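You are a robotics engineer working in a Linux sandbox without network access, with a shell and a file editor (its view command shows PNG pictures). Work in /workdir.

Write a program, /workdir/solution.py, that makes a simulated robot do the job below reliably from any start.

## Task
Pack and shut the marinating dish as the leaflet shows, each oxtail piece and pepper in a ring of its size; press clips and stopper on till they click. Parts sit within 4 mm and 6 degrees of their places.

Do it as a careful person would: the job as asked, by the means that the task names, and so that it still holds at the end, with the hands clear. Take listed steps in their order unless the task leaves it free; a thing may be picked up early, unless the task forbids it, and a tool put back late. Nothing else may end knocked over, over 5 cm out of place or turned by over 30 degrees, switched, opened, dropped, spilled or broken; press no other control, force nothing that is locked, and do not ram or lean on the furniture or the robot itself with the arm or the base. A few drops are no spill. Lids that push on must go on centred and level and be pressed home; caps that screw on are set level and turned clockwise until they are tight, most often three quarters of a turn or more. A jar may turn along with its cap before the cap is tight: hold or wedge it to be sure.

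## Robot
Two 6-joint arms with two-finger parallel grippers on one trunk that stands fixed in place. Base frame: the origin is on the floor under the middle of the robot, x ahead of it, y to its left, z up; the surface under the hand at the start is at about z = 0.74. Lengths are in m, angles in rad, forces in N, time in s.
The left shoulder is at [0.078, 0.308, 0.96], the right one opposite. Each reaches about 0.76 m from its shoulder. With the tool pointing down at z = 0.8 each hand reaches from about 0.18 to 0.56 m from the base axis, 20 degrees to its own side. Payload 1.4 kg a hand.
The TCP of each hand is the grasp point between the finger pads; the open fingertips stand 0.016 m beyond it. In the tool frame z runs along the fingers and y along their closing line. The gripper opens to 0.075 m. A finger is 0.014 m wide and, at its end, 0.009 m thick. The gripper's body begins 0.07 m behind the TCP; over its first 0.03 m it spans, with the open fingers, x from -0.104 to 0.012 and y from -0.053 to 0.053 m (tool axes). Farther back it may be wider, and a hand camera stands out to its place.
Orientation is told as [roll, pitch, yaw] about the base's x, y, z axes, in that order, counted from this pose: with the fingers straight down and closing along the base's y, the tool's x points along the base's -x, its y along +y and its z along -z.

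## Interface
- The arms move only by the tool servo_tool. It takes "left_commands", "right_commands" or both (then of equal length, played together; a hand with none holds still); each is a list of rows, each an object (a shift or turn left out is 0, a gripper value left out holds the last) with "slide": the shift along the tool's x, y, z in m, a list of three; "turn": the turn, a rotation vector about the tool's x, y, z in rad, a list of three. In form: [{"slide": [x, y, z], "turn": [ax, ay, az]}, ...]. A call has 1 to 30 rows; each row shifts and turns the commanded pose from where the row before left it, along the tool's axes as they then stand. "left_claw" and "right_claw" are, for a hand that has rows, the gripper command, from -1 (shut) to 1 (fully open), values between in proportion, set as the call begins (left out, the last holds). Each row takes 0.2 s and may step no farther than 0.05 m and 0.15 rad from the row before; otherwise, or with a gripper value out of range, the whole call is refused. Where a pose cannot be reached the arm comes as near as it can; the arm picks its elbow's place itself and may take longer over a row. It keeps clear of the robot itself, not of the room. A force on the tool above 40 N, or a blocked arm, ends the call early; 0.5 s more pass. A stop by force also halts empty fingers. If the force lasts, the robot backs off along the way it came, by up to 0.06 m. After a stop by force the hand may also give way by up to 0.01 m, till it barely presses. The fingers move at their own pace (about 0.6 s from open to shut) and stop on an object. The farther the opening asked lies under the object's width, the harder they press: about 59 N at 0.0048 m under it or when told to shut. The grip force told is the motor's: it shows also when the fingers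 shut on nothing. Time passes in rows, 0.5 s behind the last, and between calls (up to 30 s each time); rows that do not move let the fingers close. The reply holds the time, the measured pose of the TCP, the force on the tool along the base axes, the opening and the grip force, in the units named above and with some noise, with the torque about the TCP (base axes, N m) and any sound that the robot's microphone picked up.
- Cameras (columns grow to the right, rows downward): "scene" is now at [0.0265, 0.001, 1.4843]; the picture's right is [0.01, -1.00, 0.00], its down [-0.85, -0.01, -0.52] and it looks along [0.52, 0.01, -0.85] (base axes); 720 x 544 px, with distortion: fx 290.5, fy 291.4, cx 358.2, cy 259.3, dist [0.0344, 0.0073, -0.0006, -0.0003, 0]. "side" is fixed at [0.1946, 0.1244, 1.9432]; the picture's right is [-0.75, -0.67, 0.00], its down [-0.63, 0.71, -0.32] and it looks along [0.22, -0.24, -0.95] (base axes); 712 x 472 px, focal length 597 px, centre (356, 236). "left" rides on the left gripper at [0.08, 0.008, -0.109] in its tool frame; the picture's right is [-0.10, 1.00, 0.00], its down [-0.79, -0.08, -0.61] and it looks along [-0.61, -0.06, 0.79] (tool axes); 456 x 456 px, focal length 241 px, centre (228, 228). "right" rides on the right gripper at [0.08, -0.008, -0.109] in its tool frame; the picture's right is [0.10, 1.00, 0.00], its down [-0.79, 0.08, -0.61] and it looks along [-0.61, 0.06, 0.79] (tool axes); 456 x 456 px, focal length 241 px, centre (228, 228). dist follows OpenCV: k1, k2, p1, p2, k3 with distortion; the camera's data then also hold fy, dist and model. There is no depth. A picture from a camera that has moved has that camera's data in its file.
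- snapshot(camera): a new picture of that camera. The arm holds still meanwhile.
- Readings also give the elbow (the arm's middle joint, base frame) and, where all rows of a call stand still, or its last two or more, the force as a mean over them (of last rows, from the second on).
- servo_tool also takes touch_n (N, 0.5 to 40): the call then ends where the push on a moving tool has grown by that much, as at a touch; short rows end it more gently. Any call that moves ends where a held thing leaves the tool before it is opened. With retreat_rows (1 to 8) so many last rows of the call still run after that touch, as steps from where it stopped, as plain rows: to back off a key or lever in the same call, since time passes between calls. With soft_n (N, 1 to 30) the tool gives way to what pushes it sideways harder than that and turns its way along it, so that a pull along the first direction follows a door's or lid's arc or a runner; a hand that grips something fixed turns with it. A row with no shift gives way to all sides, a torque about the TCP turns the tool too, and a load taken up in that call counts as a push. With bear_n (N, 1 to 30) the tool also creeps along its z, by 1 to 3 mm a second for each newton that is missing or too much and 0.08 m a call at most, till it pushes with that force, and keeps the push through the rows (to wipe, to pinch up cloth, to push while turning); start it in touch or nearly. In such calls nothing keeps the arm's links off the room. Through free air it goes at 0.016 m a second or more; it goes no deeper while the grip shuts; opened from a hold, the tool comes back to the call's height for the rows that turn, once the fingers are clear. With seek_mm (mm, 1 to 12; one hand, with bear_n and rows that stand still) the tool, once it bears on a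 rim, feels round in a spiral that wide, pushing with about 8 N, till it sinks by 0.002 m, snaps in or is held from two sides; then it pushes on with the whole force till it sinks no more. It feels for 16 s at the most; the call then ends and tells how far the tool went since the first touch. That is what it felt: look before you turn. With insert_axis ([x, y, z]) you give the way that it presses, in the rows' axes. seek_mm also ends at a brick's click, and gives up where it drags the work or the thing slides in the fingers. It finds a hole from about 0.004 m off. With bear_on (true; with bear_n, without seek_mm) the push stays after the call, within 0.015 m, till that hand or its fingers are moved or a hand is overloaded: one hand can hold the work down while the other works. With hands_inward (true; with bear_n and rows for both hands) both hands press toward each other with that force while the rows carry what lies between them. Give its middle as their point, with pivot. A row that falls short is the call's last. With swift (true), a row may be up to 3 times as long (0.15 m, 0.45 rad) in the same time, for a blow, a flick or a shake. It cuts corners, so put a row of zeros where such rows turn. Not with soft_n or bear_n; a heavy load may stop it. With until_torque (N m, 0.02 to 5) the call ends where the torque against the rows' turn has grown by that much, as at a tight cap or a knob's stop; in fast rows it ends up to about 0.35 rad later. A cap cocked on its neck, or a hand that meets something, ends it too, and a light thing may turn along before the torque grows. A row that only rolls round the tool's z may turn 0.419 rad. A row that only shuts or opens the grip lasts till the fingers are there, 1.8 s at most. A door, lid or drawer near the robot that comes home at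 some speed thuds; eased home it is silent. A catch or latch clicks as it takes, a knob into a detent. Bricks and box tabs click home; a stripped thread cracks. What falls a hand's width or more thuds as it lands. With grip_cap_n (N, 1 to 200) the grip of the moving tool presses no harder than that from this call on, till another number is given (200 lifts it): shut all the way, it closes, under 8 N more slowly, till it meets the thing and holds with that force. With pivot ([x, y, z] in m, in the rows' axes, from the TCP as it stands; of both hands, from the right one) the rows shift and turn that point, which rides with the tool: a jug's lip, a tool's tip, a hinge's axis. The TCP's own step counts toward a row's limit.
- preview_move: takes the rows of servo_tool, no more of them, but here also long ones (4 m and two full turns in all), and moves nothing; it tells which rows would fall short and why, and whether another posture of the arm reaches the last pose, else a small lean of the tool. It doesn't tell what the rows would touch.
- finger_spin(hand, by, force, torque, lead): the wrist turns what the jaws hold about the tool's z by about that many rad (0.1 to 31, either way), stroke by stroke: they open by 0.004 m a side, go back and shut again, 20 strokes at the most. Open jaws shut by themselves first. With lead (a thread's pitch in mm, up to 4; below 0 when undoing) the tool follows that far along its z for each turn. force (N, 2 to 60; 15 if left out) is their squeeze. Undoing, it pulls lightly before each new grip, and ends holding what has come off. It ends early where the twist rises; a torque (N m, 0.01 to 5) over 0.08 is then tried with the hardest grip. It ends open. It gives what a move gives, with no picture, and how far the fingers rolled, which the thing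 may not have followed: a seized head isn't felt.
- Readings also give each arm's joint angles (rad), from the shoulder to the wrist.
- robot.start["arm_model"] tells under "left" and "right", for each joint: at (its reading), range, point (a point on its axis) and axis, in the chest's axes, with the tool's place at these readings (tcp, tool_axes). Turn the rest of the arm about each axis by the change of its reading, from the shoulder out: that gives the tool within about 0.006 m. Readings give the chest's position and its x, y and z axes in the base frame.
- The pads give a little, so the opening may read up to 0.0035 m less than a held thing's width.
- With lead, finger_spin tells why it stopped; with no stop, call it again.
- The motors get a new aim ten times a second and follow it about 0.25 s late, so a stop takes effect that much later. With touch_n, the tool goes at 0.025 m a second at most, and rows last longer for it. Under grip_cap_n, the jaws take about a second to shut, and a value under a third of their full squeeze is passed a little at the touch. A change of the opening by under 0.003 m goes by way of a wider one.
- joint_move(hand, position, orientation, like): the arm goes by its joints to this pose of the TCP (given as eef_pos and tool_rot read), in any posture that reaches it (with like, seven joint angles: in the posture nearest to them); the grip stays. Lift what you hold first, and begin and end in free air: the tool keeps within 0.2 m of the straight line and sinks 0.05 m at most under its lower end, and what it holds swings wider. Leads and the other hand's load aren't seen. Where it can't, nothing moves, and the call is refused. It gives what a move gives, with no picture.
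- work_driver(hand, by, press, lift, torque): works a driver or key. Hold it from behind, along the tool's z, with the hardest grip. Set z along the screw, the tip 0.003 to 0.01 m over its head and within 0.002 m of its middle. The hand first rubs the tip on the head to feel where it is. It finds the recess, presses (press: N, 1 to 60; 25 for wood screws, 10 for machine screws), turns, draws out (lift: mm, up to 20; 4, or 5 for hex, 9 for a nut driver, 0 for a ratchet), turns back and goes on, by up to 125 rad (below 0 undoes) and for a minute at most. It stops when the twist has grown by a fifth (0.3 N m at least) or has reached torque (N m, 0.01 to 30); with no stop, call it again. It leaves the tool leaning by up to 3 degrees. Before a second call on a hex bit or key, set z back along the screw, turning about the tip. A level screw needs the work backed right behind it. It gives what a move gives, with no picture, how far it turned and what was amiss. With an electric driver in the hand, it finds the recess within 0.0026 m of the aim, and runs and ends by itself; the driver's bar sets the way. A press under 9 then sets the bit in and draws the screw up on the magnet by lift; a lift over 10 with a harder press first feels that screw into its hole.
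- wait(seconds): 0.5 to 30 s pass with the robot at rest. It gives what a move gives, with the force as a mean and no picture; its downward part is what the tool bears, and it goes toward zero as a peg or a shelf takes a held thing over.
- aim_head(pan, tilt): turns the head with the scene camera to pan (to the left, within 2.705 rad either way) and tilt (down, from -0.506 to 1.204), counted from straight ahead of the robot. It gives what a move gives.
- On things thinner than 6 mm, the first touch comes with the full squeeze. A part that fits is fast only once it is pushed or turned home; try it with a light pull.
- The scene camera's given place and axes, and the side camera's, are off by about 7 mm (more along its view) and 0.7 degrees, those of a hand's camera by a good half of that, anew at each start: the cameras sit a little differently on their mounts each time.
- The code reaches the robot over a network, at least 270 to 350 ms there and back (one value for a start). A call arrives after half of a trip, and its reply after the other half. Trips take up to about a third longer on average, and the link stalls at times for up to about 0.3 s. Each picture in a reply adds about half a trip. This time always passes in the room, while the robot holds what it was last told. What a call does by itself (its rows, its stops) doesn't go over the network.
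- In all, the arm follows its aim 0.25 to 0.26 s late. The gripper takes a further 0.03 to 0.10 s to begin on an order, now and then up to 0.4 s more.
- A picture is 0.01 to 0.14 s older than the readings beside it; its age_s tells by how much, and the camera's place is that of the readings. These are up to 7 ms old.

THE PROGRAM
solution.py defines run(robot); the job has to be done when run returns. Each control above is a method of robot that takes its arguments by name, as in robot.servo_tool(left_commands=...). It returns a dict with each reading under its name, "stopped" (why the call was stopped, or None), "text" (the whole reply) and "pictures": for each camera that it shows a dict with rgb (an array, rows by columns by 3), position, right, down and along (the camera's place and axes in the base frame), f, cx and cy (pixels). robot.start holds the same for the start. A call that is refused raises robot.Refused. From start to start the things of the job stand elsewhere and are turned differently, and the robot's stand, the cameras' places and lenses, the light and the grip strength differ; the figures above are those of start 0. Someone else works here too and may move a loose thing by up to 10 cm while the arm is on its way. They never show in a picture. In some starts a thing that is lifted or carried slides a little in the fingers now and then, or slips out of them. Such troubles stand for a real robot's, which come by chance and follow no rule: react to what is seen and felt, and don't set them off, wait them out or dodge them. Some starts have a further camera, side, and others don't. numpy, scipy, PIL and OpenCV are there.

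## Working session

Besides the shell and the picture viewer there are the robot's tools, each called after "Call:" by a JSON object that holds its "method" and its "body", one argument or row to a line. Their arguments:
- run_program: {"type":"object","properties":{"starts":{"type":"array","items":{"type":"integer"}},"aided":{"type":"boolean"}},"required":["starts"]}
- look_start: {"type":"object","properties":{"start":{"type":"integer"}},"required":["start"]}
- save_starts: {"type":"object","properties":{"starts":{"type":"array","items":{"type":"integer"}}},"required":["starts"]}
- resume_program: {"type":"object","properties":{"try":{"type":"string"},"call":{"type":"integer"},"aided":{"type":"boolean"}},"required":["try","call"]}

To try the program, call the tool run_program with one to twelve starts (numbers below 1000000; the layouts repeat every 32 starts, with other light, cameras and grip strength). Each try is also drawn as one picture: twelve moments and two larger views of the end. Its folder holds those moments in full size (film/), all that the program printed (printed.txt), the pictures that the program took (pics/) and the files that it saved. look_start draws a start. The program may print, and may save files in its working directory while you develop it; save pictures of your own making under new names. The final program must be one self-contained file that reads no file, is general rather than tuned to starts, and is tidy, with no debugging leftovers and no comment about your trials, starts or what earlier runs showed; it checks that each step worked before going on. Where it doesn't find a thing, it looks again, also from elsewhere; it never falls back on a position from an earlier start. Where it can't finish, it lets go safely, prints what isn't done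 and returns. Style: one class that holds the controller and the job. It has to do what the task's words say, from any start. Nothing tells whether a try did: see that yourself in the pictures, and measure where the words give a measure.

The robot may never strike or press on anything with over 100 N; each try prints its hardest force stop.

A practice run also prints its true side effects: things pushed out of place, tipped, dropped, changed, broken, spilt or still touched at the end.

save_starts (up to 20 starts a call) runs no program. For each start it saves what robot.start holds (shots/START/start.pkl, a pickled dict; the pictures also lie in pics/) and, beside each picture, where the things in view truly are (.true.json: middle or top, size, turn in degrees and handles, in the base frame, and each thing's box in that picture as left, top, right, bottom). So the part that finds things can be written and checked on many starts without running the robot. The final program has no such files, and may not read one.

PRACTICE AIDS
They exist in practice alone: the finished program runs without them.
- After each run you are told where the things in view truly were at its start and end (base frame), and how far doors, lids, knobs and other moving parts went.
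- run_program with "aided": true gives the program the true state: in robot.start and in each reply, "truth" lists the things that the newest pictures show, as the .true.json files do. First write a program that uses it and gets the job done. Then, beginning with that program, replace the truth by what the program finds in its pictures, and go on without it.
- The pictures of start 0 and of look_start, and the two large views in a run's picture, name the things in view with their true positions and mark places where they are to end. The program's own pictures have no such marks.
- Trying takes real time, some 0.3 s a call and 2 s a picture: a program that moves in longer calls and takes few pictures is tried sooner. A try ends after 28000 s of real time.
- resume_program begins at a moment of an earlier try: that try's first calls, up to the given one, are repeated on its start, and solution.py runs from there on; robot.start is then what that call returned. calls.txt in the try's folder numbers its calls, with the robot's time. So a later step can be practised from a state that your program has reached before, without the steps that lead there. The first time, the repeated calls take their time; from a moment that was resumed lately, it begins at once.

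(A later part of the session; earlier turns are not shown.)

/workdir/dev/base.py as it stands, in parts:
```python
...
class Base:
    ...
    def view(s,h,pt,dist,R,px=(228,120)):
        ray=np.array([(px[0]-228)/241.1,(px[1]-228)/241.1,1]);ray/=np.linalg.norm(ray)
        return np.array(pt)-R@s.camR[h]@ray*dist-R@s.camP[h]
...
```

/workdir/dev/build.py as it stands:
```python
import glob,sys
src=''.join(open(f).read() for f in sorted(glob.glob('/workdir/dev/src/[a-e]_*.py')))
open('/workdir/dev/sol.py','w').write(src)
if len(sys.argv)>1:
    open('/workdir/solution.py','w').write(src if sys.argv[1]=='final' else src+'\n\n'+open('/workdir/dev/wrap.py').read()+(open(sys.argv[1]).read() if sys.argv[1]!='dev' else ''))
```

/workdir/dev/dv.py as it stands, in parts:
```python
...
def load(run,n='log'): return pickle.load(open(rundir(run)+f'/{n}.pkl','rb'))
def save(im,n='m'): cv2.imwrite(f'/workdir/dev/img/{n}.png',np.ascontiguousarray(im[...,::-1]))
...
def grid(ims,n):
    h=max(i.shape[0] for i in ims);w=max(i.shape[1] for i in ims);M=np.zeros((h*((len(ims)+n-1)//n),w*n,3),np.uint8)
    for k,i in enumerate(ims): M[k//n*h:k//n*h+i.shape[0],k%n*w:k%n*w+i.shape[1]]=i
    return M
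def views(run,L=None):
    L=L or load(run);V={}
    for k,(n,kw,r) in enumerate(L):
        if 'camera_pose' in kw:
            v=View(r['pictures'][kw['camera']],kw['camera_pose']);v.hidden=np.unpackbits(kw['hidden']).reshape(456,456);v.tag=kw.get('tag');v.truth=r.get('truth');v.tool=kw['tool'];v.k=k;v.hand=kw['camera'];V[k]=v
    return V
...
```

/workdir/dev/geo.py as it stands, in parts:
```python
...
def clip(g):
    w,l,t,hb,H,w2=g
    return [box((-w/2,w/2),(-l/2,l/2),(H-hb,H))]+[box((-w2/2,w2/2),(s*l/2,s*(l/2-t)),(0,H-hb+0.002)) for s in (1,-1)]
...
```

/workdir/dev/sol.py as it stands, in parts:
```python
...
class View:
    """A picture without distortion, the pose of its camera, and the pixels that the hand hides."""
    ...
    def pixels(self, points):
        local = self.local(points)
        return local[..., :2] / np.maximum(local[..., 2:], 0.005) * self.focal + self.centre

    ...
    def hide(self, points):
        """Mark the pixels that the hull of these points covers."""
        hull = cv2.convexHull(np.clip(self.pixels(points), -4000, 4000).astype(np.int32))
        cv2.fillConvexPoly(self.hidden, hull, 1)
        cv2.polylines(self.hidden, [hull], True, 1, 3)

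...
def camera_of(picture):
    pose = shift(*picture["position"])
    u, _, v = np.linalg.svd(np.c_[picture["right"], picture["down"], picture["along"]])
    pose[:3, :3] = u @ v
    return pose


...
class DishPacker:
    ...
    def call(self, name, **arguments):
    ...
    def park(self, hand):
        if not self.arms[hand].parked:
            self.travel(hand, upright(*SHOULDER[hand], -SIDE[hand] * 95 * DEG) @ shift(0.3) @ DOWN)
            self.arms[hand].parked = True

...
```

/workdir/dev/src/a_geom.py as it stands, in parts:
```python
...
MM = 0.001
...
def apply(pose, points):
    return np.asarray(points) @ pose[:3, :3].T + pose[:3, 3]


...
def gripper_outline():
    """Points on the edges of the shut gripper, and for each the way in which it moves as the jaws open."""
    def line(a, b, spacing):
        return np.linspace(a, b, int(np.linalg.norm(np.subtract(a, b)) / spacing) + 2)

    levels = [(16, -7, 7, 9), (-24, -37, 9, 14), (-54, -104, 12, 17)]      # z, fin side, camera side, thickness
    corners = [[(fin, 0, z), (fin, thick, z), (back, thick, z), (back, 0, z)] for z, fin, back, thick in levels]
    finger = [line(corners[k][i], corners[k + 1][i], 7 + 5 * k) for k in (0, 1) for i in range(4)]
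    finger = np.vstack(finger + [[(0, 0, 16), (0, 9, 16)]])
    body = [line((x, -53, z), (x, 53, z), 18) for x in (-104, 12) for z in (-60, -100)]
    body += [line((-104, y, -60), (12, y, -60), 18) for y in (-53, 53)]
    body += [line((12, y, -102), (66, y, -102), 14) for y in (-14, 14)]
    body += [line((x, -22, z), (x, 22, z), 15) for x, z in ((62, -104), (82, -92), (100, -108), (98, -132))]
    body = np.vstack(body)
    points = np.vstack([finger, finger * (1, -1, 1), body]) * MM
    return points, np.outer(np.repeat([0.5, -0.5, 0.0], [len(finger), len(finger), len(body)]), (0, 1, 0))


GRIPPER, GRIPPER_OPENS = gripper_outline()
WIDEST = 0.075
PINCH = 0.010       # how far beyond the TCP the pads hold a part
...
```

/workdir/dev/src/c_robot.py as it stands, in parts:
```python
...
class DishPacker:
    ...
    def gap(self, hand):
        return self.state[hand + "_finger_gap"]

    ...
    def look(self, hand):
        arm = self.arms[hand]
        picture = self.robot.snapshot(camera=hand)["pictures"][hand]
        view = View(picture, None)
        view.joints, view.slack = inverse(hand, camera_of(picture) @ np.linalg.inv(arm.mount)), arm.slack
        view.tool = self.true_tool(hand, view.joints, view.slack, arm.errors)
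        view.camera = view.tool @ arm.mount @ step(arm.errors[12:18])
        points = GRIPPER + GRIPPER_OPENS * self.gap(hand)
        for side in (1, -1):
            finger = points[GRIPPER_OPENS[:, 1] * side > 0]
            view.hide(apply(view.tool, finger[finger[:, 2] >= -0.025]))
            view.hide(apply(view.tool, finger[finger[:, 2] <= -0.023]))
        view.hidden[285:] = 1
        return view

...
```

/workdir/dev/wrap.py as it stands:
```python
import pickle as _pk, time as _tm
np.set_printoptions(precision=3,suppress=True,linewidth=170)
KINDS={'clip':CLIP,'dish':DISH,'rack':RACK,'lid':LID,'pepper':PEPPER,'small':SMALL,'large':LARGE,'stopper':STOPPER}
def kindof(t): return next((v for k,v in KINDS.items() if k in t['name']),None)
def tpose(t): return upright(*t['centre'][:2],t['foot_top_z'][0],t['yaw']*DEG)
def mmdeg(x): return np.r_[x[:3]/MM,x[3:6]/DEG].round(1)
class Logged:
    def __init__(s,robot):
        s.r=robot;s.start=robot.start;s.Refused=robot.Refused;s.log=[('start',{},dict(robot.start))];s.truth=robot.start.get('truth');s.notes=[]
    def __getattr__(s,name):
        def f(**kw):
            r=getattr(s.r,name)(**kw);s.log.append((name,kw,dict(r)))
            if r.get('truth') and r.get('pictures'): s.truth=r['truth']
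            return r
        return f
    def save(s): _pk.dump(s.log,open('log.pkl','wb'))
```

Call:
{"method": "run_program", "body": {
  "starts": [21,11],
  "aided": true
}}

```text
start 21: the program ran to its end; ended at 234 s after 112 calls; force stops 0; side effects: none; picture: runs/014_start21/film.png
truly, at the start (base frame, m): marinating dish middle [0.295, -0.1, 0.77], turned -90.0 degrees; marinating rack middle [0.449, 0.2, 0.761], turned -90.0 degrees; large curried oxtail piece middle [0.311, 0.412, 0.757], turned 121.0 degrees; large curried oxtail piece middle [0.312, 0.192, 0.761], turned -2.0 degrees; large curried oxtail piece middle [0.245, 0.116, 0.761], turned 65.0 degrees; large curried oxtail piece middle [0.328, 0.333, 0.757], turned 93.0 degrees; small curried oxtail piece middle [0.291, 0.266, 0.761], turned -90.0 degrees; small curried oxtail piece middle [0.313, 0.116, 0.761], turned -2.0 degrees; scotch bonnet pepper middle [0.436, 0.047, 0.756], turned -80.0 degrees; scotch bonnet pepper middle [0.5, 0.044, 0.756], turned 54.0 degrees; marinating lid middle [0.319, -0.456, 0.757], turned 113.0 degrees; lid clip middle [0.497, -0.28, 0.751], turned 31.0 degrees; lid clip middle [0.437, -0.082, 0.751], turned 106.0 degrees; lid clip middle [0.468, -0.215, 0.751], turned 97.0 degrees; lid clip middle [0.472, -0.161, 0.751], turned 32.0 degrees; vent stopper middle [0.423, -0.005, 0.752], turned 155.0 degrees
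truly, at the end (base frame, m): marinating dish middle [0.295, -0.1, 0.77], turned -90.0 degrees; marinating rack middle [0.449, 0.2, 0.761], turned -90.0 degrees; large curried oxtail piece middle [0.311, 0.412, 0.757], turned 121.0 degrees; large curried oxtail piece middle [0.312, 0.192, 0.761], turned -2.0 degrees; large curried oxtail piece middle [0.245, 0.116, 0.761], turned 65.0 degrees; large curried oxtail piece middle [0.328, 0.333, 0.757], turned 93.0 degrees; small curried oxtail piece middle [0.291, 0.266, 0.761], turned -90.0 degrees; small curried oxtail piece middle [0.313, 0.116, 0.761], turned -2.0 degrees; scotch bonnet pepper middle [0.436, 0.047, 0.756], turned -80.0 degrees; scotch bonnet pepper middle [0.5, 0.044, 0.756], turned 54.0 degrees; marinating lid middle [0.319, -0.456, 0.757], turned 113.0 degrees; lid clip middle [0.497, -0.28, 0.751], turned 31.0 degrees; lid clip middle [0.437, -0.082, 0.751], turned 106.0 degrees; lid clip middle [0.468, -0.215, 0.751], turned 97.0 degrees; lid clip middle [0.472, -0.161, 0.751], turned 32.0 degrees; vent stopper middle [0.423, -0.005, 0.752], turned 155.0 degrees
fin 8 z 19.2 17.8 [3.1 1.9] 0 False 8.0
fin 11 z 7.2 5.7 [ 0.6 -0.4] 0 False 6.5
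fin 14 z 7.0 5.5 [0.5 0.6] 0 False 8.6
fin 20 z 6.8 5.7 [0.  1.2] 0 False 8.3
fin 28 z 6.5 5.7 [0.9 0.8] 0 False 9.3
fin 34 z -11.1 -12.6 [0.2 0.7] 0 False 8.8
fin 38 z -11.4 -12.7 [1.5 0.8] 0 False 9.2
fin 42 z -11.1 -12.5 [-1.2  1.3] 0 False 9.0
fin 46 z -11.3 -12.6 [1.1 0.2] 0 False 10.0
fin 50 z -11.1 -12.9 [-0.7  1.1] 0 False 9.6
fin 55 z -31.5 -33.0 [ 0.8 -0.9] 0 False 9.8
fin 62 z -30.9 -30.9 [-0.1 -0.4] 0 True -0.6
back 7 z 20.5 19.8 [-0.7  0.4] 0 False 13.6
back 9 z -32.5 -32.5 [-0.5 -0.8] 0 True 0.7
back 12 z -32.3 -32.3 [ 0.  -0.7] 0 True 0.6

start 11: the program ran to its end; ended at 245 s after 127 calls; force stops 0; side effects: none; picture: runs/014_start11/film.png
truly, at the start (base frame, m): marinating dish middle [0.355, -0.1, 0.77], turned -90.0 degrees; marinating rack middle [0.526, 0.239, 0.761], turned -92.0 degrees; large curried oxtail piece middle [0.361, 0.277, 0.761], turned -69.0 degrees; large curried oxtail piece middle [0.373, 0.405, 0.757], turned 177.0 degrees; large curried oxtail piece middle [0.287, 0.14, 0.761], turned 105.0 degrees; large curried oxtail piece middle [0.289, 0.23, 0.761], turned -1.0 degrees; small curried oxtail piece middle [0.218, 0.014, 0.757], turned 164.0 degrees; small curried oxtail piece middle [0.364, 0.126, 0.761], turned -2.0 degrees; scotch bonnet pepper middle [0.539, 0.034, 0.756], turned -65.0 degrees; scotch bonnet pepper middle [0.507, -0.069, 0.756], turned 67.0 degrees; marinating lid middle [0.396, -0.476, 0.757], turned -98.0 degrees; lid clip middle [0.514, -0.215, 0.751], turned -179.0 degrees; lid clip middle [0.487, -0.158, 0.751], turned -92.0 degrees; lid clip middle [0.566, -0.196, 0.751], turned 146.0 degrees; lid clip middle [0.41, -0.28, 0.751], turned 98.0 degrees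; vent stopper middle [0.544, -0.148, 0.752], turned 170.0 degrees
truly, at the end (base frame, m): marinating dish middle [0.355, -0.1, 0.77], turned -90.0 degrees; marinating rack middle [0.526, 0.239, 0.761], turned -92.0 degrees; large curried oxtail piece middle [0.361, 0.277, 0.761], turned -69.0 degrees; large curried oxtail piece middle [0.373, 0.405, 0.757], turned 177.0 degrees; large curried oxtail piece middle [0.287, 0.14, 0.761], turned 105.0 degrees; large curried oxtail piece middle [0.289, 0.23, 0.761], turned -1.0 degrees; small curried oxtail piece middle [0.218, 0.014, 0.757], turned 164.0 degrees; small curried oxtail piece middle [0.364, 0.126, 0.761], turned -2.0 degrees; scotch bonnet pepper middle [0.539, 0.034, 0.756], turned -65.0 degrees; scotch bonnet pepper middle [0.507, -0.069, 0.756], turned 67.0 degrees; marinating lid middle [0.396, -0.476, 0.757], turned -98.0 degrees; lid clip middle [0.514, -0.215, 0.751], turned -179.0 degrees; lid clip middle [0.487, -0.158, 0.751], turned -92.0 degrees; lid clip middle [0.566, -0.196, 0.751], turned 146.0 degrees; lid clip middle [0.41, -0.28, 0.751], turned 98.0 degrees; vent stopper middle [0.544, -0.148, 0.752], turned 170.0 degrees
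side 9 z 14.8 13.8 [1.  0.3] 0 False 7.5
side 11 z -12.3 -13.0 [-0.2  0.6] 2 False 6.8
side 13 z -12.7 -13.4 [0.4 1.8] 0 False 5.7
side 16 z -12.6 -13.4 [1.  0.2] 0 False 6.6
side 19 z -31.8 -31.8 [-0.7 -0.4] 1 True 0.5
side 22 z -35.6 -36.0 [ 1.3 -0.5] 2 False 6.5
side 26 z -33.7 -33.7 [-1.  -0.8] 0 True 0.2
side 30 z -35.2 -39.6 [0.9 0.3] 1 False 5.5
diag 24 z 3.3 2.6 [-0.4 -0.1] 1 False 8.3
diag 30 z 3.6 2.2 [1.4 0.5] 0 False 7.1
diag 36 z 2.6 2.0 [0.5 1.7] 0 False 7.8
diag 42 z 8.8 2.5 [0.9 2.2] 0 False 4.5
diag 48 z -15.5 -16.1 [0. 0.] 0 False 5.3
diag 54 z -15.5 -16.1 [-0.   1.3] 1 False 7.8
```

```bash
cd /workdir/dev; python - <<'E'
import re
s=open('src/a_geom.py').read()
a=s.index('    levels = [(16');b=s.index('    body = [line((x, -53')
s=s[:a]+'''    steps = [(16, -7, 7, 9.5, 4.5), (4.5, -34, 7, 10, 4.5), (-13, -54, 8, 18, 5), (-32.5, -104, 12, 20, 8)]
    finger = np.vstack([np.vstack([line((fin, y, z), (back, y, z), spacing) for y in (0, thick)]
                                  + [[(x, thick / 2, z) for x in (fin, back)]]
                                  + [[(x, y, z - 9) for x in (fin, back) for y in (0, thick)]])
                        for z, fin, back, thick, spacing in steps])
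'''+s[b:]
s=s.replace("for z in (-60, -100)]","for z in (-62, -100)]").replace("(-104, y, -60), (12, y, -60)","(-104, y, -62), (12, y, -62)")
s=s.replace('''WIDEST = 0.075''','''FINGER = np.array([(x, y, z) for z, fin, back, thick in ((16, -7, 7, 9), (-24, -37, 9, 14), (-54, -104, 12, 17))
                   for x in (fin, back) for y in (0, thick)]) * MM     # as the camera sees it, level by level
WIDEST = 0.075''')
open('src/a_geom.py','w').write(s)
s=open('src/c_robot.py').read()
a=s.index('        points = GRIPPER + GRIPPER_OPENS * self.gap(hand)\n        for side');b=s.index('        view.hidden[285:]')
s=s[:a]+'''        for side in (1, -1):
            finger = apply(view.tool, (FINGER + (0, self.gap(hand) / 2, 0)) * (1, side, 1))
            view.hide(finger[:8])
            view.hide(finger[4:])
'''+s[b:]
open('src/c_robot.py','w').write(s)
E
python build.py; cat > t14.py <<'E'
from dv import *
print(len(GRIPPER))
import os
out=[]
for d in sorted(glob.glob('/workdir/runs/*')):
    if not os.path.exists(d+'/log.pkl'): continue
    try: L=pickle.load(open(d+'/log.pkl','rb'))
    except Exception as e: print(d,e);continue
    for k,e in enumerate(L):
        r=e[-1]
        if k and isinstance(r,dict) and 'scene' in (r.get('pictures') or {}):
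            out.append((os.path.basename(d),r['pictures']['scene'],r.get('truth')));print(os.path.basename(d),k,round(r['pictures']['scene']['f']),len(r.get('truth') or []),end=' | ');break
pickle.dump(out,open('scenes.pkl','wb'))
E
python t14.py; ls /workdir/runs
```

```text
302
006_start21 85 380 16 | 009_start6 3 340 16 | 010_start21 4 380 16 | 013_start11 4 290 16 | 013_start12 4 297 16 | 013_start21 4 380 16 | 014_start11 4 290 16 | 014_start21 4 380 16 | 002_start1
005_start0
006_start21
007_start12
007_start4
007_start44
008_start2
009_start6
010_start21
011_start21
012_start21
013_start11
013_start12
013_start21
014_start11
014_start21
```

```bash
cd /workdir/dev; cat > p6.py <<'E'
def run(robot):
    r=Logged(robot);s=DishPacker(r)
    try:
        s.park('left');s.park('right');s.call('aim_head',pan=-0.12,tilt=1.0);r.snapshot(camera='scene')
    finally:
        r.save()
E
python build.py p6.py
```

```text
(no output)
```

Call:
{"method": "run_program", "body": {
  "starts": [32,35,39,40,42,47,48,49,56,62],
  "aided": true
}}

```text
start 32: the program ran to its end; ended at 11 s after 4 calls; force stops 0; side effects: none; picture: runs/015_start32/film.png
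truly, at the start (base frame, m): marinating dish middle [0.455, -0.2, 0.77], turned -90.0 degrees; marinating rack middle [0.595, 0.096, 0.761], turned -89.0 degrees; large curried oxtail piece middle [0.376, 0.154, 0.761], turned -94.0 degrees; large curried oxtail piece middle [0.451, 0.09, 0.761], turned -4.0 degrees; large curried oxtail piece middle [0.383, 0.016, 0.761], turned 63.0 degrees; large curried oxtail piece middle [0.55, 0.271, 0.757], turned -155.0 degrees; small curried oxtail piece middle [0.452, 0.267, 0.757], turned 131.0 degrees; small curried oxtail piece middle [0.451, 0.015, 0.761], turned -4.0 degrees; scotch bonnet pepper middle [0.59, -0.207, 0.756], turned 70.0 degrees; scotch bonnet pepper middle [0.339, -0.146, 0.756], turned -174.0 degrees; marinating lid middle [0.499, -0.497, 0.757], turned 14.0 degrees; lid clip middle [0.65, -0.311, 0.751], turned -35.0 degrees; lid clip middle [0.348, -0.234, 0.751], turned -4.0 degrees; lid clip middle [0.637, -0.065, 0.751], turned -76.0 degrees; lid clip middle [0.575, -0.306, 0.751], turned -75.0 degrees; vent stopper middle [0.609, -0.128, 0.752], turned 82.0 degrees
truly, at the end (base frame, m): marinating dish middle [0.455, -0.2, 0.77], turned -90.0 degrees; marinating rack middle [0.595, 0.096, 0.761], turned -89.0 degrees; large curried oxtail piece middle [0.376, 0.154, 0.761], turned -94.0 degrees; large curried oxtail piece middle [0.451, 0.09, 0.761], turned -4.0 degrees; large curried oxtail piece middle [0.383, 0.016, 0.761], turned 63.0 degrees; large curried oxtail piece middle [0.55, 0.271, 0.757], turned -155.0 degrees; small curried oxtail piece middle [0.452, 0.267, 0.757], turned 131.0 degrees; small curried oxtail piece middle [0.451, 0.015, 0.761], turned -4.0 degrees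; scotch bonnet pepper middle [0.59, -0.207, 0.756], turned 70.0 degrees; scotch bonnet pepper middle [0.339, -0.146, 0.756], turned -174.0 degrees; marinating lid middle [0.499, -0.497, 0.757], turned 14.0 degrees; lid clip middle [0.65, -0.311, 0.751], turned -35.0 degrees; lid clip middle [0.348, -0.234, 0.751], turned -4.0 degrees; lid clip middle [0.637, -0.065, 0.751], turned -76.0 degrees; lid clip middle [0.575, -0.306, 0.751], turned -75.0 degrees; vent stopper middle [0.609, -0.128, 0.752], turned 82.0 degrees

start 35: the program ran to its end; ended at 11 s after 4 calls; force stops 0; side effects: none; picture: runs/015_start35/film.png
truly, at the start (base frame, m): marinating dish middle [0.455, -0.1, 0.77], turned -90.0 degrees; marinating rack middle [0.682, 0.298, 0.761], turned 128.0 degrees; large curried oxtail piece middle [0.365, 0.4, 0.757], turned -164.0 degrees; large curried oxtail piece middle [0.494, 0.402, 0.757], turned -21.0 degrees; large curried oxtail piece middle [0.442, 0.191, 0.761], turned -59.0 degrees; large curried oxtail piece middle [0.441, 0.269, 0.761], turned 80.0 degrees; small curried oxtail piece middle [0.33, -0.013, 0.757], turned 75.0 degrees; small curried oxtail piece middle [0.466, 0.117, 0.761], turned -1.0 degrees; scotch bonnet pepper middle [0.593, -0.16, 0.756], turned 77.0 degrees; scotch bonnet pepper middle [0.372, -0.307, 0.756], turned -16.0 degrees; marinating lid middle [0.51, -0.481, 0.757], turned 168.0 degrees; lid clip middle [0.577, -0.084, 0.751], turned -165.0 degrees; lid clip middle [0.663, -0.319, 0.751], turned -61.0 degrees; lid clip middle [0.647, -0.18, 0.751], turned 132.0 degrees; lid clip middle [0.636, -0.236, 0.751], turned 42.0 degrees; vent stopper middle [0.584, -0.009,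 0.752], turned -2.0 degrees
truly, at the end (base frame, m): marinating dish middle [0.455, -0.1, 0.77], turned -90.0 degrees; marinating rack middle [0.682, 0.298, 0.761], turned 128.0 degrees; large curried oxtail piece middle [0.365, 0.4, 0.757], turned -164.0 degrees; large curried oxtail piece middle [0.494, 0.402, 0.757], turned -21.0 degrees; large curried oxtail piece middle [0.442, 0.191, 0.761], turned -59.0 degrees; large curried oxtail piece middle [0.441, 0.269, 0.761], turned 80.0 degrees; small curried oxtail piece middle [0.33, -0.013, 0.757], turned 75.0 degrees; small curried oxtail piece middle [0.466, 0.117, 0.761], turned -1.0 degrees; scotch bonnet pepper middle [0.593, -0.16, 0.756], turned 77.0 degrees; scotch bonnet pepper middle [0.372, -0.307, 0.756], turned -16.0 degrees; marinating lid middle [0.51, -0.481, 0.757], turned 168.0 degrees; lid clip middle [0.577, -0.084, 0.751], turned -165.0 degrees; lid clip middle [0.663, -0.319, 0.751], turned -61.0 degrees; lid clip middle [0.647, -0.18, 0.751], turned 132.0 degrees; lid clip middle [0.636, -0.236, 0.751], turned 42.0 degrees; vent stopper middle [0.584, -0.009, 0.752], turned -2.0 degrees

start 39: the program ran to its end; ended at 11 s after 4 calls; force stops 0; side effects: none; picture: runs/015_start39/film.png
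truly, at the start (base frame, m): marinating dish middle [0.4, -0.228, 0.77], turned -92.0 degrees; marinating rack middle [0.603, 0.151, 0.761], turned -83.0 degrees; large curried oxtail piece middle [0.391, 0.171, 0.761], turned -94.0 degrees; large curried oxtail piece middle [0.446, 0.078, 0.761], turned -7.0 degrees; large curried oxtail piece middle [0.373, 0.009, 0.761], turned 60.0 degrees; large curried oxtail piece middle [0.442, 0.295, 0.757], turned 91.0 degrees; small curried oxtail piece middle [0.375, 0.086, 0.761], turned -74.0 degrees; small curried oxtail piece middle [0.44, 0.003, 0.761], turned -7.0 degrees; scotch bonnet pepper middle [0.633, -0.039, 0.756], turned -171.0 degrees; scotch bonnet pepper middle [0.538, -0.266, 0.756], turned -68.0 degrees; marinating lid middle [0.581, -0.61, 0.757], turned -80.0 degrees; lid clip middle [0.671, -0.213, 0.751], turned -10.0 degrees; lid clip middle [0.613, -0.126, 0.751], turned -114.0 degrees; lid clip middle [0.573, -0.387, 0.751], turned -37.0 degrees; lid clip middle [0.526, -0.071, 0.751], turned 98.0 degrees; vent stopper middle [0.554, -0.206, 0.752], turned 83.0 degrees
truly, at the end (base frame, m): marinating dish middle [0.4, -0.228, 0.77], turned -92.0 degrees; marinating rack middle [0.603, 0.151, 0.761], turned -83.0 degrees; large curried oxtail piece middle [0.391, 0.171, 0.761], turned -94.0 degrees; large curried oxtail piece middle [0.446, 0.078, 0.761], turned -7.0 degrees; large curried oxtail piece middle [0.373, 0.009, 0.761], turned 60.0 degrees; large curried oxtail piece middle [0.442, 0.295, 0.757], turned 91.0 degrees; small curried oxtail piece middle [0.375, 0.086, 0.761], turned -74.0 degrees; small curried oxtail piece middle [0.44, 0.003, 0.761], turned -7.0 degrees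; scotch bonnet pepper middle [0.633, -0.039, 0.756], turned -171.0 degrees; scotch bonnet pepper middle [0.538, -0.266, 0.756], turned -68.0 degrees; marinating lid middle [0.581, -0.61, 0.757], turned -80.0 degrees; lid clip middle [0.671, -0.213, 0.751], turned -10.0 degrees; lid clip middle [0.613, -0.126, 0.751], turned -114.0 degrees; lid clip middle [0.573, -0.387, 0.751], turned -37.0 degrees; lid clip middle [0.526, -0.071, 0.751], turned 98.0 degrees; vent stopper middle [0.554, -0.206, 0.752], turned 83.0 degrees

start 40: the program ran to its end; ended at 11 s after 4 calls; force stops 0; side effects: none; picture: runs/015_start40/film.png
truly, at the start (base frame, m): marinating dish middle [0.433, -0.197, 0.77], turned -83.0 degrees; marinating rack middle [0.599, 0.1, 0.761], turned -90.0 degrees; large curried oxtail piece middle [0.468, 0.097, 0.761], turned 13.0 degrees; large curried oxtail piece middle [0.393, 0.284, 0.757], turned 160.0 degrees; large curried oxtail piece middle [0.386, 0.025, 0.761], turned 64.0 degrees; large curried oxtail piece middle [0.386, 0.175, 0.761], turned 131.0 degrees; small curried oxtail piece middle [0.382, 0.101, 0.761], turned -70.0 degrees; small curried oxtail piece middle [0.454, 0.024, 0.761], turned -3.0 degrees; scotch bonnet pepper middle [0.586, -0.067, 0.756], turned 141.0 degrees; scotch bonnet pepper middle [0.631, -0.17, 0.756], turned -41.0 degrees; marinating lid middle [0.643, -0.538, 0.757], turned 180.0 degrees; lid clip middle [0.473, -0.41, 0.751], turned -41.0 degrees; lid clip middle [0.568, -0.252, 0.751], turned -81.0 degrees; lid clip middle [0.563, -0.324, 0.751], turned 2.0 degrees; lid clip middle [0.671, -0.321, 0.751], turned -171.0 degrees; vent stopper middle [0.66, -0.07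, 0.752], turned -159.0 degrees
truly, at the end (base frame, m): marinating dish middle [0.433, -0.197, 0.77], turned -83.0 degrees; marinating rack middle [0.599, 0.1, 0.761], turned -90.0 degrees; large curried oxtail piece middle [0.468, 0.097, 0.761], turned 13.0 degrees; large curried oxtail piece middle [0.393, 0.284, 0.757], turned 160.0 degrees; large curried oxtail piece middle [0.386, 0.025, 0.761], turned 64.0 degrees; large curried oxtail piece middle [0.386, 0.175, 0.761], turned 131.0 degrees; small curried oxtail piece middle [0.382, 0.101, 0.761], turned -70.0 degrees; small curried oxtail piece middle [0.454, 0.024, 0.761], turned -3.0 degrees; scotch bonnet pepper middle [0.586, -0.067, 0.756], turned 141.0 degrees; scotch bonnet pepper middle [0.631, -0.17, 0.756], turned -41.0 degrees; marinating lid middle [0.643, -0.538, 0.757], turned 180.0 degrees; lid clip middle [0.473, -0.41, 0.751], turned -41.0 degrees; lid clip middle [0.568, -0.252, 0.751], turned -81.0 degrees; lid clip middle [0.563, -0.324, 0.751], turned 2.0 degrees; lid clip middle [0.671, -0.321, 0.751], turned -171.0 degrees; vent stopper middle [0.66, -0.07, 0.752], turned -159.0 degrees

start 42: the program ran to its end; ended at 12 s after 4 calls; force stops 0; side effects: none; picture: runs/015_start42/film.png
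truly, at the start (base frame, m): marinating dish middle [0.405, -0.25, 0.77], turned -90.0 degrees; marinating rack middle [0.67, 0.1, 0.761], turned -153.0 degrees; large curried oxtail piece middle [0.42, 0.05, 0.761], turned 15.0 degrees; large curried oxtail piece middle [0.456, 0.247, 0.757], turned -14.0 degrees; large curried oxtail piece middle [0.336, -0.025, 0.761], turned 64.0 degrees; large curried oxtail piece middle [0.336, 0.125, 0.761], turned 131.0 degrees; small curried oxtail piece middle [0.332, 0.051, 0.761], turned -70.0 degrees; small curried oxtail piece middle [0.28, -0.161, 0.757], turned -165.0 degrees; scotch bonnet pepper middle [0.539, -0.091, 0.756], turned 25.0 degrees; scotch bonnet pepper middle [0.602, -0.055, 0.756], turned 65.0 degrees; marinating lid middle [0.464, -0.628, 0.757], turned 121.0 degrees; lid clip middle [0.596, -0.39, 0.751], turned -11.0 degrees; lid clip middle [0.545, -0.187, 0.751], turned 47.0 degrees; lid clip middle [0.6, -0.21, 0.751], turned -103.0 degrees; lid clip middle [0.533, -0.408, 0.751], turned -74.0 degrees; vent stopper middle [0.568, -0.306, 0.752], turned -144.0 degrees
truly, at the end (base frame, m): marinating dish middle [0.405, -0.25, 0.77], turned -90.0 degrees; marinating rack middle [0.67, 0.1, 0.761], turned -153.0 degrees; large curried oxtail piece middle [0.42, 0.05, 0.761], turned 15.0 degrees; large curried oxtail piece middle [0.456, 0.247, 0.757], turned -14.0 degrees; large curried oxtail piece middle [0.336, -0.025, 0.761], turned 64.0 degrees; large curried oxtail piece middle [0.336, 0.125, 0.761], turned 131.0 degrees; small curried oxtail piece middle [0.332, 0.051, 0.761], turned -70.0 degrees; small curried oxtail piece middle [0.28, -0.161, 0.757], turned -165.0 degrees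; scotch bonnet pepper middle [0.539, -0.091, 0.756], turned 25.0 degrees; scotch bonnet pepper middle [0.602, -0.055, 0.756], turned 65.0 degrees; marinating lid middle [0.464, -0.628, 0.757], turned 121.0 degrees; lid clip middle [0.596, -0.39, 0.751], turned -11.0 degrees; lid clip middle [0.545, -0.187, 0.751], turned 47.0 degrees; lid clip middle [0.6, -0.21, 0.751], turned -103.0 degrees; lid clip middle [0.533, -0.408, 0.751], turned -74.0 degrees; vent stopper middle [0.568, -0.306, 0.752], turned -144.0 degrees

start 47: the program ran to its end; ended at 12 s after 4 calls; force stops 0; side effects: none; picture: runs/015_start47/film.png
truly, at the start (base frame, m): marinating dish middle [0.465, -0.14, 0.77], turned -90.0 degrees; marinating rack middle [0.597, 0.159, 0.761], turned -89.0 degrees; large curried oxtail piece middle [0.44, 0.225, 0.761], turned -71.0 degrees; large curried oxtail piece middle [0.439, 0.15, 0.761], turned -4.0 degrees; large curried oxtail piece middle [0.371, 0.076, 0.761], turned 63.0 degrees; large curried oxtail piece middle [0.373, 0.226, 0.761], turned 130.0 degrees; small curried oxtail piece middle [0.431, 0.338, 0.757], turned -56.0 degrees; small curried oxtail piece middle [0.439, 0.074, 0.761], turned -4.0 degrees; scotch bonnet pepper middle [0.606, -0.01, 0.756], turned -174.0 degrees; scotch bonnet pepper middle [0.644, -0.143, 0.756], turned 125.0 degrees; marinating lid middle [0.498, -0.536, 0.757], turned -154.0 degrees; lid clip middle [0.63, -0.312, 0.751], turned -57.0 degrees; lid clip middle [0.559, -0.337, 0.751], turned 139.0 degrees; lid clip middle [0.333, -0.044, 0.751], turned 57.0 degrees; lid clip middle [0.645, -0.211, 0.751], turned -18.0 degrees; vent stopper middle [0.585, -0.242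, 0.752], turned 104.0 degrees
truly, at the end (base frame, m): marinating dish middle [0.465, -0.14, 0.77], turned -90.0 degrees; marinating rack middle [0.597, 0.159, 0.761], turned -89.0 degrees; large curried oxtail piece middle [0.44, 0.225, 0.761], turned -71.0 degrees; large curried oxtail piece middle [0.439, 0.15, 0.761], turned -4.0 degrees; large curried oxtail piece middle [0.371, 0.076, 0.761], turned 63.0 degrees; large curried oxtail piece middle [0.373, 0.226, 0.761], turned 130.0 degrees; small curried oxtail piece middle [0.431, 0.338, 0.757], turned -56.0 degrees; small curried oxtail piece middle [0.439, 0.074, 0.761], turned -4.0 degrees; scotch bonnet pepper middle [0.606, -0.01, 0.756], turned -174.0 degrees; scotch bonnet pepper middle [0.644, -0.143, 0.756], turned 125.0 degrees; marinating lid middle [0.498, -0.536, 0.757], turned -154.0 degrees; lid clip middle [0.63, -0.312, 0.751], turned -57.0 degrees; lid clip middle [0.559, -0.337, 0.751], turned 139.0 degrees; lid clip middle [0.333, -0.044, 0.751], turned 57.0 degrees; lid clip middle [0.645, -0.211, 0.751], turned -18.0 degrees; vent stopper middle [0.585, -0.242, 0.752], turned 104.0 degrees

start 48: the program ran to its end; ended at 11 s after 4 calls; force stops 0; side effects: none; picture: runs/015_start48/film.png
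truly, at the start (base frame, m): marinating dish middle [0.318, -0.092, 0.77], turned -86.0 degrees; marinating rack middle [0.581, 0.262, 0.761], turned 96.0 degrees; large curried oxtail piece middle [0.364, 0.281, 0.761], turned -79.0 degrees; large curried oxtail piece middle [0.353, 0.206, 0.761], turned -12.0 degrees; large curried oxtail piece middle [0.275, 0.143, 0.761], turned 55.0 degrees; large curried oxtail piece middle [0.298, 0.292, 0.761], turned 122.0 degrees; small curried oxtail piece middle [0.52, 0.05, 0.757], turned -87.0 degrees; small curried oxtail piece middle [0.341, 0.132, 0.761], turned -12.0 degrees; scotch bonnet pepper middle [0.506, -0.095, 0.756], turned -21.0 degrees; scotch bonnet pepper middle [0.462, -0.229, 0.756], turned 0.0 degrees; marinating lid middle [0.408, -0.402, 0.757], turned -178.0 degrees; lid clip middle [0.45, -0.106, 0.751], turned -143.0 degrees; lid clip middle [0.456, 0.028, 0.751], turned -48.0 degrees; lid clip middle [0.54, 0.108, 0.751], turned -75.0 degrees; lid clip middle [0.484, -0.153, 0.751], turned 88.0 degrees; vent stopper middle [0.382, -0.286, 0.752], turned -154.0 degrees
truly, at the end (base frame, m): marinating dish middle [0.318, -0.092, 0.77], turned -86.0 degrees; marinating rack middle [0.581, 0.262, 0.761], turned 96.0 degrees; large curried oxtail piece middle [0.364, 0.281, 0.761], turned -79.0 degrees; large curried oxtail piece middle [0.353, 0.206, 0.761], turned -12.0 degrees; large curried oxtail piece middle [0.275, 0.143, 0.761], turned 55.0 degrees; large curried oxtail piece middle [0.298, 0.292, 0.761], turned 122.0 degrees; small curried oxtail piece middle [0.52, 0.05, 0.757], turned -87.0 degrees; small curried oxtail piece middle [0.341, 0.132, 0.761], turned -12.0 degrees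; scotch bonnet pepper middle [0.506, -0.095, 0.756], turned -21.0 degrees; scotch bonnet pepper middle [0.462, -0.229, 0.756], turned 0.0 degrees; marinating lid middle [0.408, -0.402, 0.757], turned -178.0 degrees; lid clip middle [0.45, -0.106, 0.751], turned -143.0 degrees; lid clip middle [0.456, 0.028, 0.751], turned -48.0 degrees; lid clip middle [0.54, 0.108, 0.751], turned -75.0 degrees; lid clip middle [0.484, -0.153, 0.751], turned 88.0 degrees; vent stopper middle [0.382, -0.286, 0.752], turned -154.0 degrees

start 49: the program ran to its end; ended at 12 s after 4 calls; force stops 0; side effects: none; picture: runs/015_start49/film.png
truly, at the start (base frame, m): marinating dish middle [0.459, -0.173, 0.77], turned -89.0 degrees; marinating rack middle [0.629, 0.218, 0.761], turned 79.0 degrees; large curried oxtail piece middle [0.449, 0.198, 0.761], turned -71.0 degrees; large curried oxtail piece middle [0.448, 0.122, 0.761], turned -4.0 degrees; large curried oxtail piece middle [0.38, 0.049, 0.761], turned 63.0 degrees; large curried oxtail piece middle [0.413, 0.295, 0.757], turned 7.0 degrees; small curried oxtail piece middle [0.319, 0.182, 0.757], turned -16.0 degrees; small curried oxtail piece middle [0.447, 0.047, 0.761], turned -4.0 degrees; scotch bonnet pepper middle [0.594, -0.063, 0.756], turned -100.0 degrees; scotch bonnet pepper middle [0.605, -0.182, 0.756], turned 170.0 degrees; marinating lid middle [0.49, -0.49, 0.757], turned -167.0 degrees; lid clip middle [0.344, -0.116, 0.751], turned -6.0 degrees; lid clip middle [0.634, -0.255, 0.751], turned 121.0 degrees; lid clip middle [0.637, -0.325, 0.751], turned -81.0 degrees; lid clip middle [0.575, -0.267, 0.751], turned 171.0 degrees; vent stopper middle [0.606, 0.01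, 0.752], turned 72.0 degrees
truly, at the end (base frame, m): marinating dish middle [0.459, -0.173, 0.77], turned -89.0 degrees; marinating rack middle [0.629, 0.218, 0.761], turned 79.0 degrees; large curried oxtail piece middle [0.449, 0.198, 0.761], turned -71.0 degrees; large curried oxtail piece middle [0.448, 0.122, 0.761], turned -4.0 degrees; large curried oxtail piece middle [0.38, 0.049, 0.761], turned 63.0 degrees; large curried oxtail piece middle [0.413, 0.295, 0.757], turned 7.0 degrees; small curried oxtail piece middle [0.319, 0.182, 0.757], turned -16.0 degrees; small curried oxtail piece middle [0.447, 0.047, 0.761], turned -4.0 degrees; scotch bonnet pepper middle [0.594, -0.063, 0.756], turned -100.0 degrees; scotch bonnet pepper middle [0.605, -0.182, 0.756], turned 170.0 degrees; marinating lid middle [0.49, -0.49, 0.757], turned -167.0 degrees; lid clip middle [0.344, -0.116, 0.751], turned -6.0 degrees; lid clip middle [0.634, -0.255, 0.751], turned 121.0 degrees; lid clip middle [0.637, -0.325, 0.751], turned -81.0 degrees; lid clip middle [0.575, -0.267, 0.751], turned 171.0 degrees; vent stopper middle [0.606, 0.01, 0.752], turned 72.0 degrees

start 56: the program ran to its end; ended at 11 s after 4 calls; force stops 0; side effects: none; picture: runs/015_start56/film.png
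truly, at the start (base frame, m): marinating dish middle [0.344, -0.094, 0.77], turned -86.0 degrees; marinating rack middle [0.599, 0.231, 0.761], turned -147.0 degrees; large curried oxtail piece middle [0.37, 0.208, 0.761], turned 176.0 degrees; large curried oxtail piece middle [0.357, 0.381, 0.757], turned 42.0 degrees; large curried oxtail piece middle [0.286, 0.125, 0.761], turned 64.0 degrees; large curried oxtail piece middle [0.286, 0.275, 0.761], turned 131.0 degrees; small curried oxtail piece middle [0.282, 0.201, 0.761], turned -70.0 degrees; small curried oxtail piece middle [0.354, 0.124, 0.761], turned -3.0 degrees; scotch bonnet pepper middle [0.51, -0.048, 0.756], turned 72.0 degrees; scotch bonnet pepper middle [0.501, -0.17, 0.756], turned -57.0 degrees; marinating lid middle [0.406, -0.38, 0.757], turned 179.0 degrees; lid clip middle [0.515, -0.223, 0.751], turned 79.0 degrees; lid clip middle [0.489, 0.044, 0.751], turned 31.0 degrees; lid clip middle [0.22, 0.008, 0.751], turned 158.0 degrees; lid clip middle [0.562, -0.17, 0.751], turned 16.0 degrees; vent stopper middle [0.541, -0.107, 0.752], turned -102.0 degrees
truly, at the end (base frame, m): marinating dish middle [0.344, -0.094, 0.77], turned -86.0 degrees; marinating rack middle [0.599, 0.231, 0.761], turned -147.0 degrees; large curried oxtail piece middle [0.37, 0.208, 0.761], turned 176.0 degrees; large curried oxtail piece middle [0.357, 0.381, 0.757], turned 42.0 degrees; large curried oxtail piece middle [0.286, 0.125, 0.761], turned 64.0 degrees; large curried oxtail piece middle [0.286, 0.275, 0.761], turned 131.0 degrees; small curried oxtail piece middle [0.282, 0.201, 0.761], turned -70.0 degrees; small curried oxtail piece middle [0.354, 0.124, 0.761], turned -3.0 degrees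; scotch bonnet pepper middle [0.51, -0.048, 0.756], turned 72.0 degrees; scotch bonnet pepper middle [0.501, -0.17, 0.756], turned -57.0 degrees; marinating lid middle [0.406, -0.38, 0.757], turned 179.0 degrees; lid clip middle [0.515, -0.223, 0.751], turned 79.0 degrees; lid clip middle [0.489, 0.044, 0.751], turned 31.0 degrees; lid clip middle [0.22, 0.008, 0.751], turned 158.0 degrees; lid clip middle [0.562, -0.17, 0.751], turned 16.0 degrees; vent stopper middle [0.541, -0.107, 0.752], turned -102.0 degrees

start 62: the program ran to its end; ended at 11 s after 4 calls; force stops 0; side effects: none; picture: runs/015_start62/film.png
truly, at the start (base frame, m): marinating dish middle [0.285, -0.165, 0.77], turned -75.0 degrees; marinating rack middle [0.541, 0.232, 0.761], turned 82.0 degrees; large curried oxtail piece middle [0.19, 0.326, 0.757], turned -12.0 degrees; large curried oxtail piece middle [0.304, 0.15, 0.761], turned -3.0 degrees; large curried oxtail piece middle [0.236, 0.075, 0.761], turned 64.0 degrees; large curried oxtail piece middle [0.377, 0.328, 0.757], turned -137.0 degrees; small curried oxtail piece middle [0.232, 0.151, 0.761], turned -70.0 degrees; small curried oxtail piece middle [0.304, 0.074, 0.761], turned -3.0 degrees; scotch bonnet pepper middle [0.416, 0.082, 0.756], turned -74.0 degrees; scotch bonnet pepper middle [0.488, 0.064, 0.756], turned -43.0 degrees; marinating lid middle [0.351, -0.527, 0.757], turned 129.0 degrees; lid clip middle [0.44, -0.258, 0.751], turned 164.0 degrees; lid clip middle [0.467, -0.12, 0.751], turned -119.0 degrees; lid clip middle [0.493, -0.181, 0.751], turned 49.0 degrees; lid clip middle [0.506, -0.313, 0.751], turned 93.0 degrees; vent stopper middle [0.453, -0.027, 0.752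], turned 77.0 degrees
truly, at the end (base frame, m): marinating dish middle [0.285, -0.165, 0.77], turned -75.0 degrees; marinating rack middle [0.541, 0.232, 0.761], turned 82.0 degrees; large curried oxtail piece middle [0.19, 0.326, 0.757], turned -12.0 degrees; large curried oxtail piece middle [0.304, 0.15, 0.761], turned -3.0 degrees; large curried oxtail piece middle [0.236, 0.075, 0.761], turned 64.0 degrees; large curried oxtail piece middle [0.377, 0.328, 0.757], turned -137.0 degrees; small curried oxtail piece middle [0.232, 0.151, 0.761], turned -70.0 degrees; small curried oxtail piece middle [0.304, 0.074, 0.761], turned -3.0 degrees; scotch bonnet pepper middle [0.416, 0.082, 0.756], turned -74.0 degrees; scotch bonnet pepper middle [0.488, 0.064, 0.756], turned -43.0 degrees; marinating lid middle [0.351, -0.527, 0.757], turned 129.0 degrees; lid clip middle [0.44, -0.258, 0.751], turned 164.0 degrees; lid clip middle [0.467, -0.12, 0.751], turned -119.0 degrees; lid clip middle [0.493, -0.181, 0.751], turned 49.0 degrees; lid clip middle [0.506, -0.313, 0.751], turned 93.0 degrees; vent stopper middle [0.453, -0.027, 0.752], turned 77.0 degrees
```

```bash
cd /workdir/dev; python t14.py >/dev/null; cat > t15.py <<'E'
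from dv import *
S=pickle.load(open('scenes.pkl','rb'));seen={}
for n,p,t in S: seen[n.split('start')[1]]=(n,p,t)
S=list(seen.values());pickle.dump(S,open('scenes.pkl','wb'));print(len(S))
ims=[]
for n,p,t in S[2:]:
    v=View(p,camera_of(p));X,Y=np.meshgrid(np.arange(.86,.1,-.003),np.arange(.62,-.86,-.003),indexing='ij')
    im=cv2.remap(v.rgb,v.pixels(np.dstack([X,Y,X*0+.745])).astype(np.float32),None,cv2.INTER_CUBIC);cv2.putText(im,n,(2,12),0,.4,(255,255,0));ims.append(im)
save(grid(ims,3))
E
python t15.py
```

```text
14
```

View /workdir/dev/img/m.png

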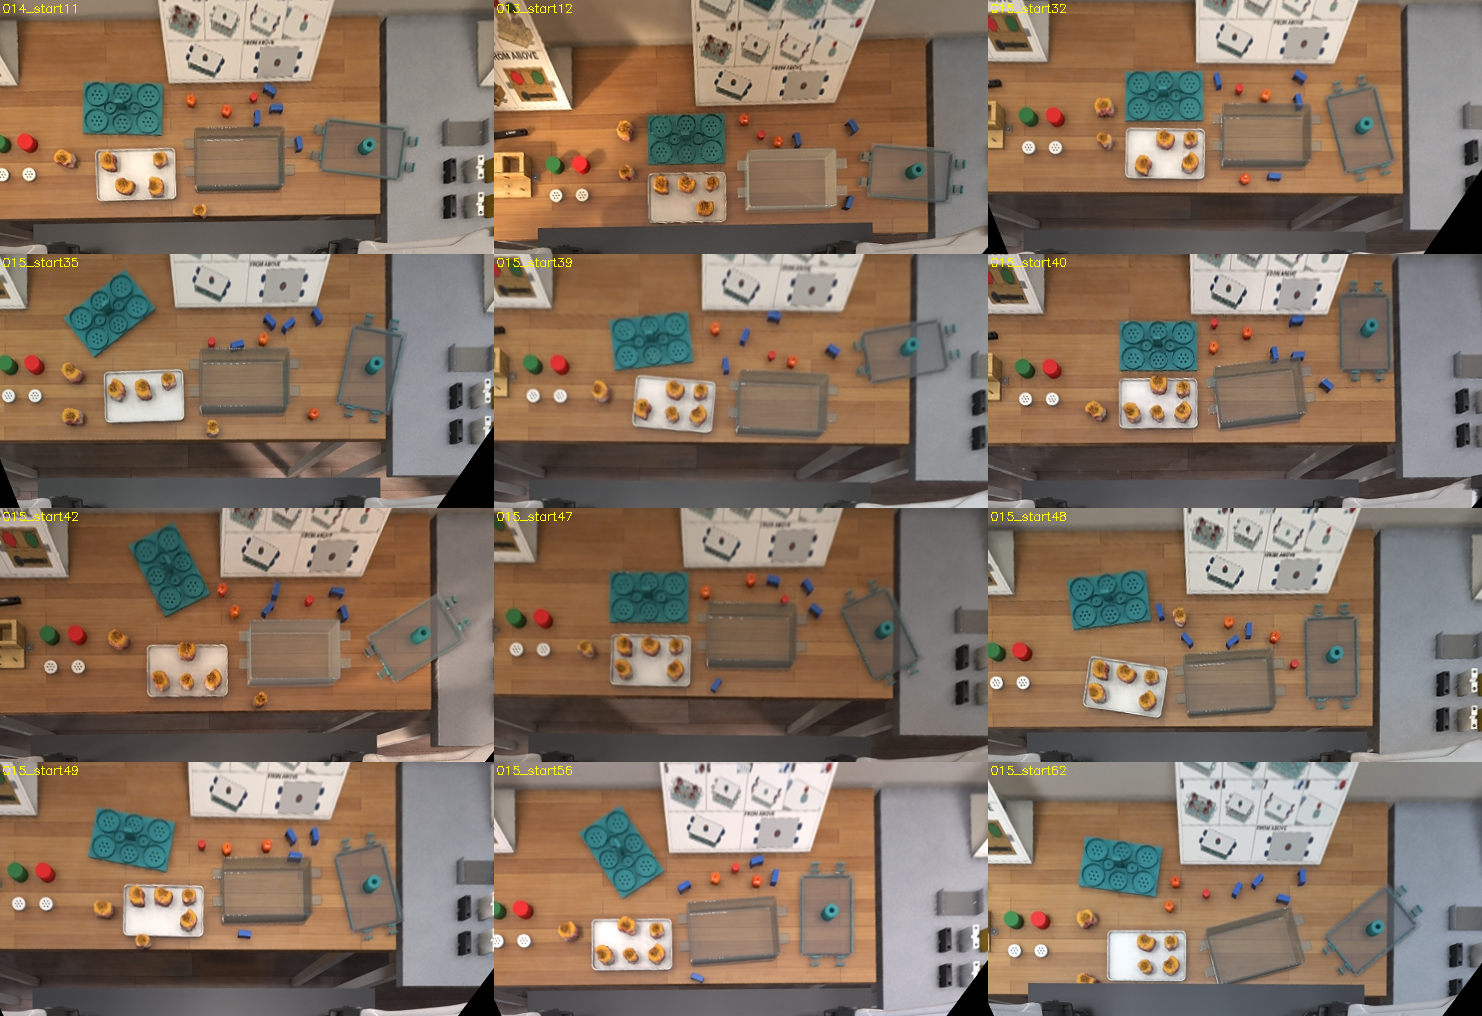

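```bash
cd /workdir/dev; cat > t16.py <<'E'
from dv import *
S=pickle.load(open('scenes.pkl','rb'))
def uv(v):
    l=np.log(v.smooth);u=l[...,0]-l[...,1];w=l[...,1]-l[...,2]
    return u,w
def show(v,sl,sc):
    u,w=uv(v);f=lambda m:np.dstack([np.clip(m*170,0,255).astype(np.uint8)]*3)
    return [cv2.resize(a[sl],None,fx=sc,fy=sc,interpolation=cv2.INTER_CUBIC) for a in (v.rgb,f(u),f(w))]
ims=[]
for i in (3,9):
    n,p,t=S[i];v=View(p,camera_of(p));c=v.pixels(np.mean([x['centre'] for x in t if 'oxtail' in x['name']],0)).astype(int)
    ims+=show(v,np.s_[c[1]-60:c[1]+40,c[0]-70:c[0]+100],3)
V=views('010_start21');print([(k,v.tag) for k,v in V.items()])
ks=[k for k,v in V.items() if v.tag=='hover']
ims+=show(V[ks[-1]],np.s_[0:270,:],1.12)
save(grid(ims,3))
E
python t16.py
```

```text
[(6, ''), (8, ''), (10, ''), (12, ''), (14, ''), (16, ''), (18, 'ref'), (21, 'ref'), (23, 'hover'), (36, 'pre'), (40, 'held'), (45, 'low'), (50, 'down'), (53, 'after'), (55, 'ref'), (58, 'hover'), (69, 'pre'), (74, 'held'), (87, 'low'), (96, 'down'), (99, 'after'), (101, 'ref'), (104, 'hover'), (117, 'pre'), (121, 'held'), (134, 'low'), (143, 'down'), (146, 'after'), (149, 'after'), (151, 'after'), (153, 'after'), (155, 'after'), (157, 'after'), (159, 'after'), (161, 'after'), (163, 'ref'), (165, 'hover'), (178, 'pre'), (182, 'held'), (190, 'low'), (199, 'down'), (202, 'after'), (204, 'ref')]
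```

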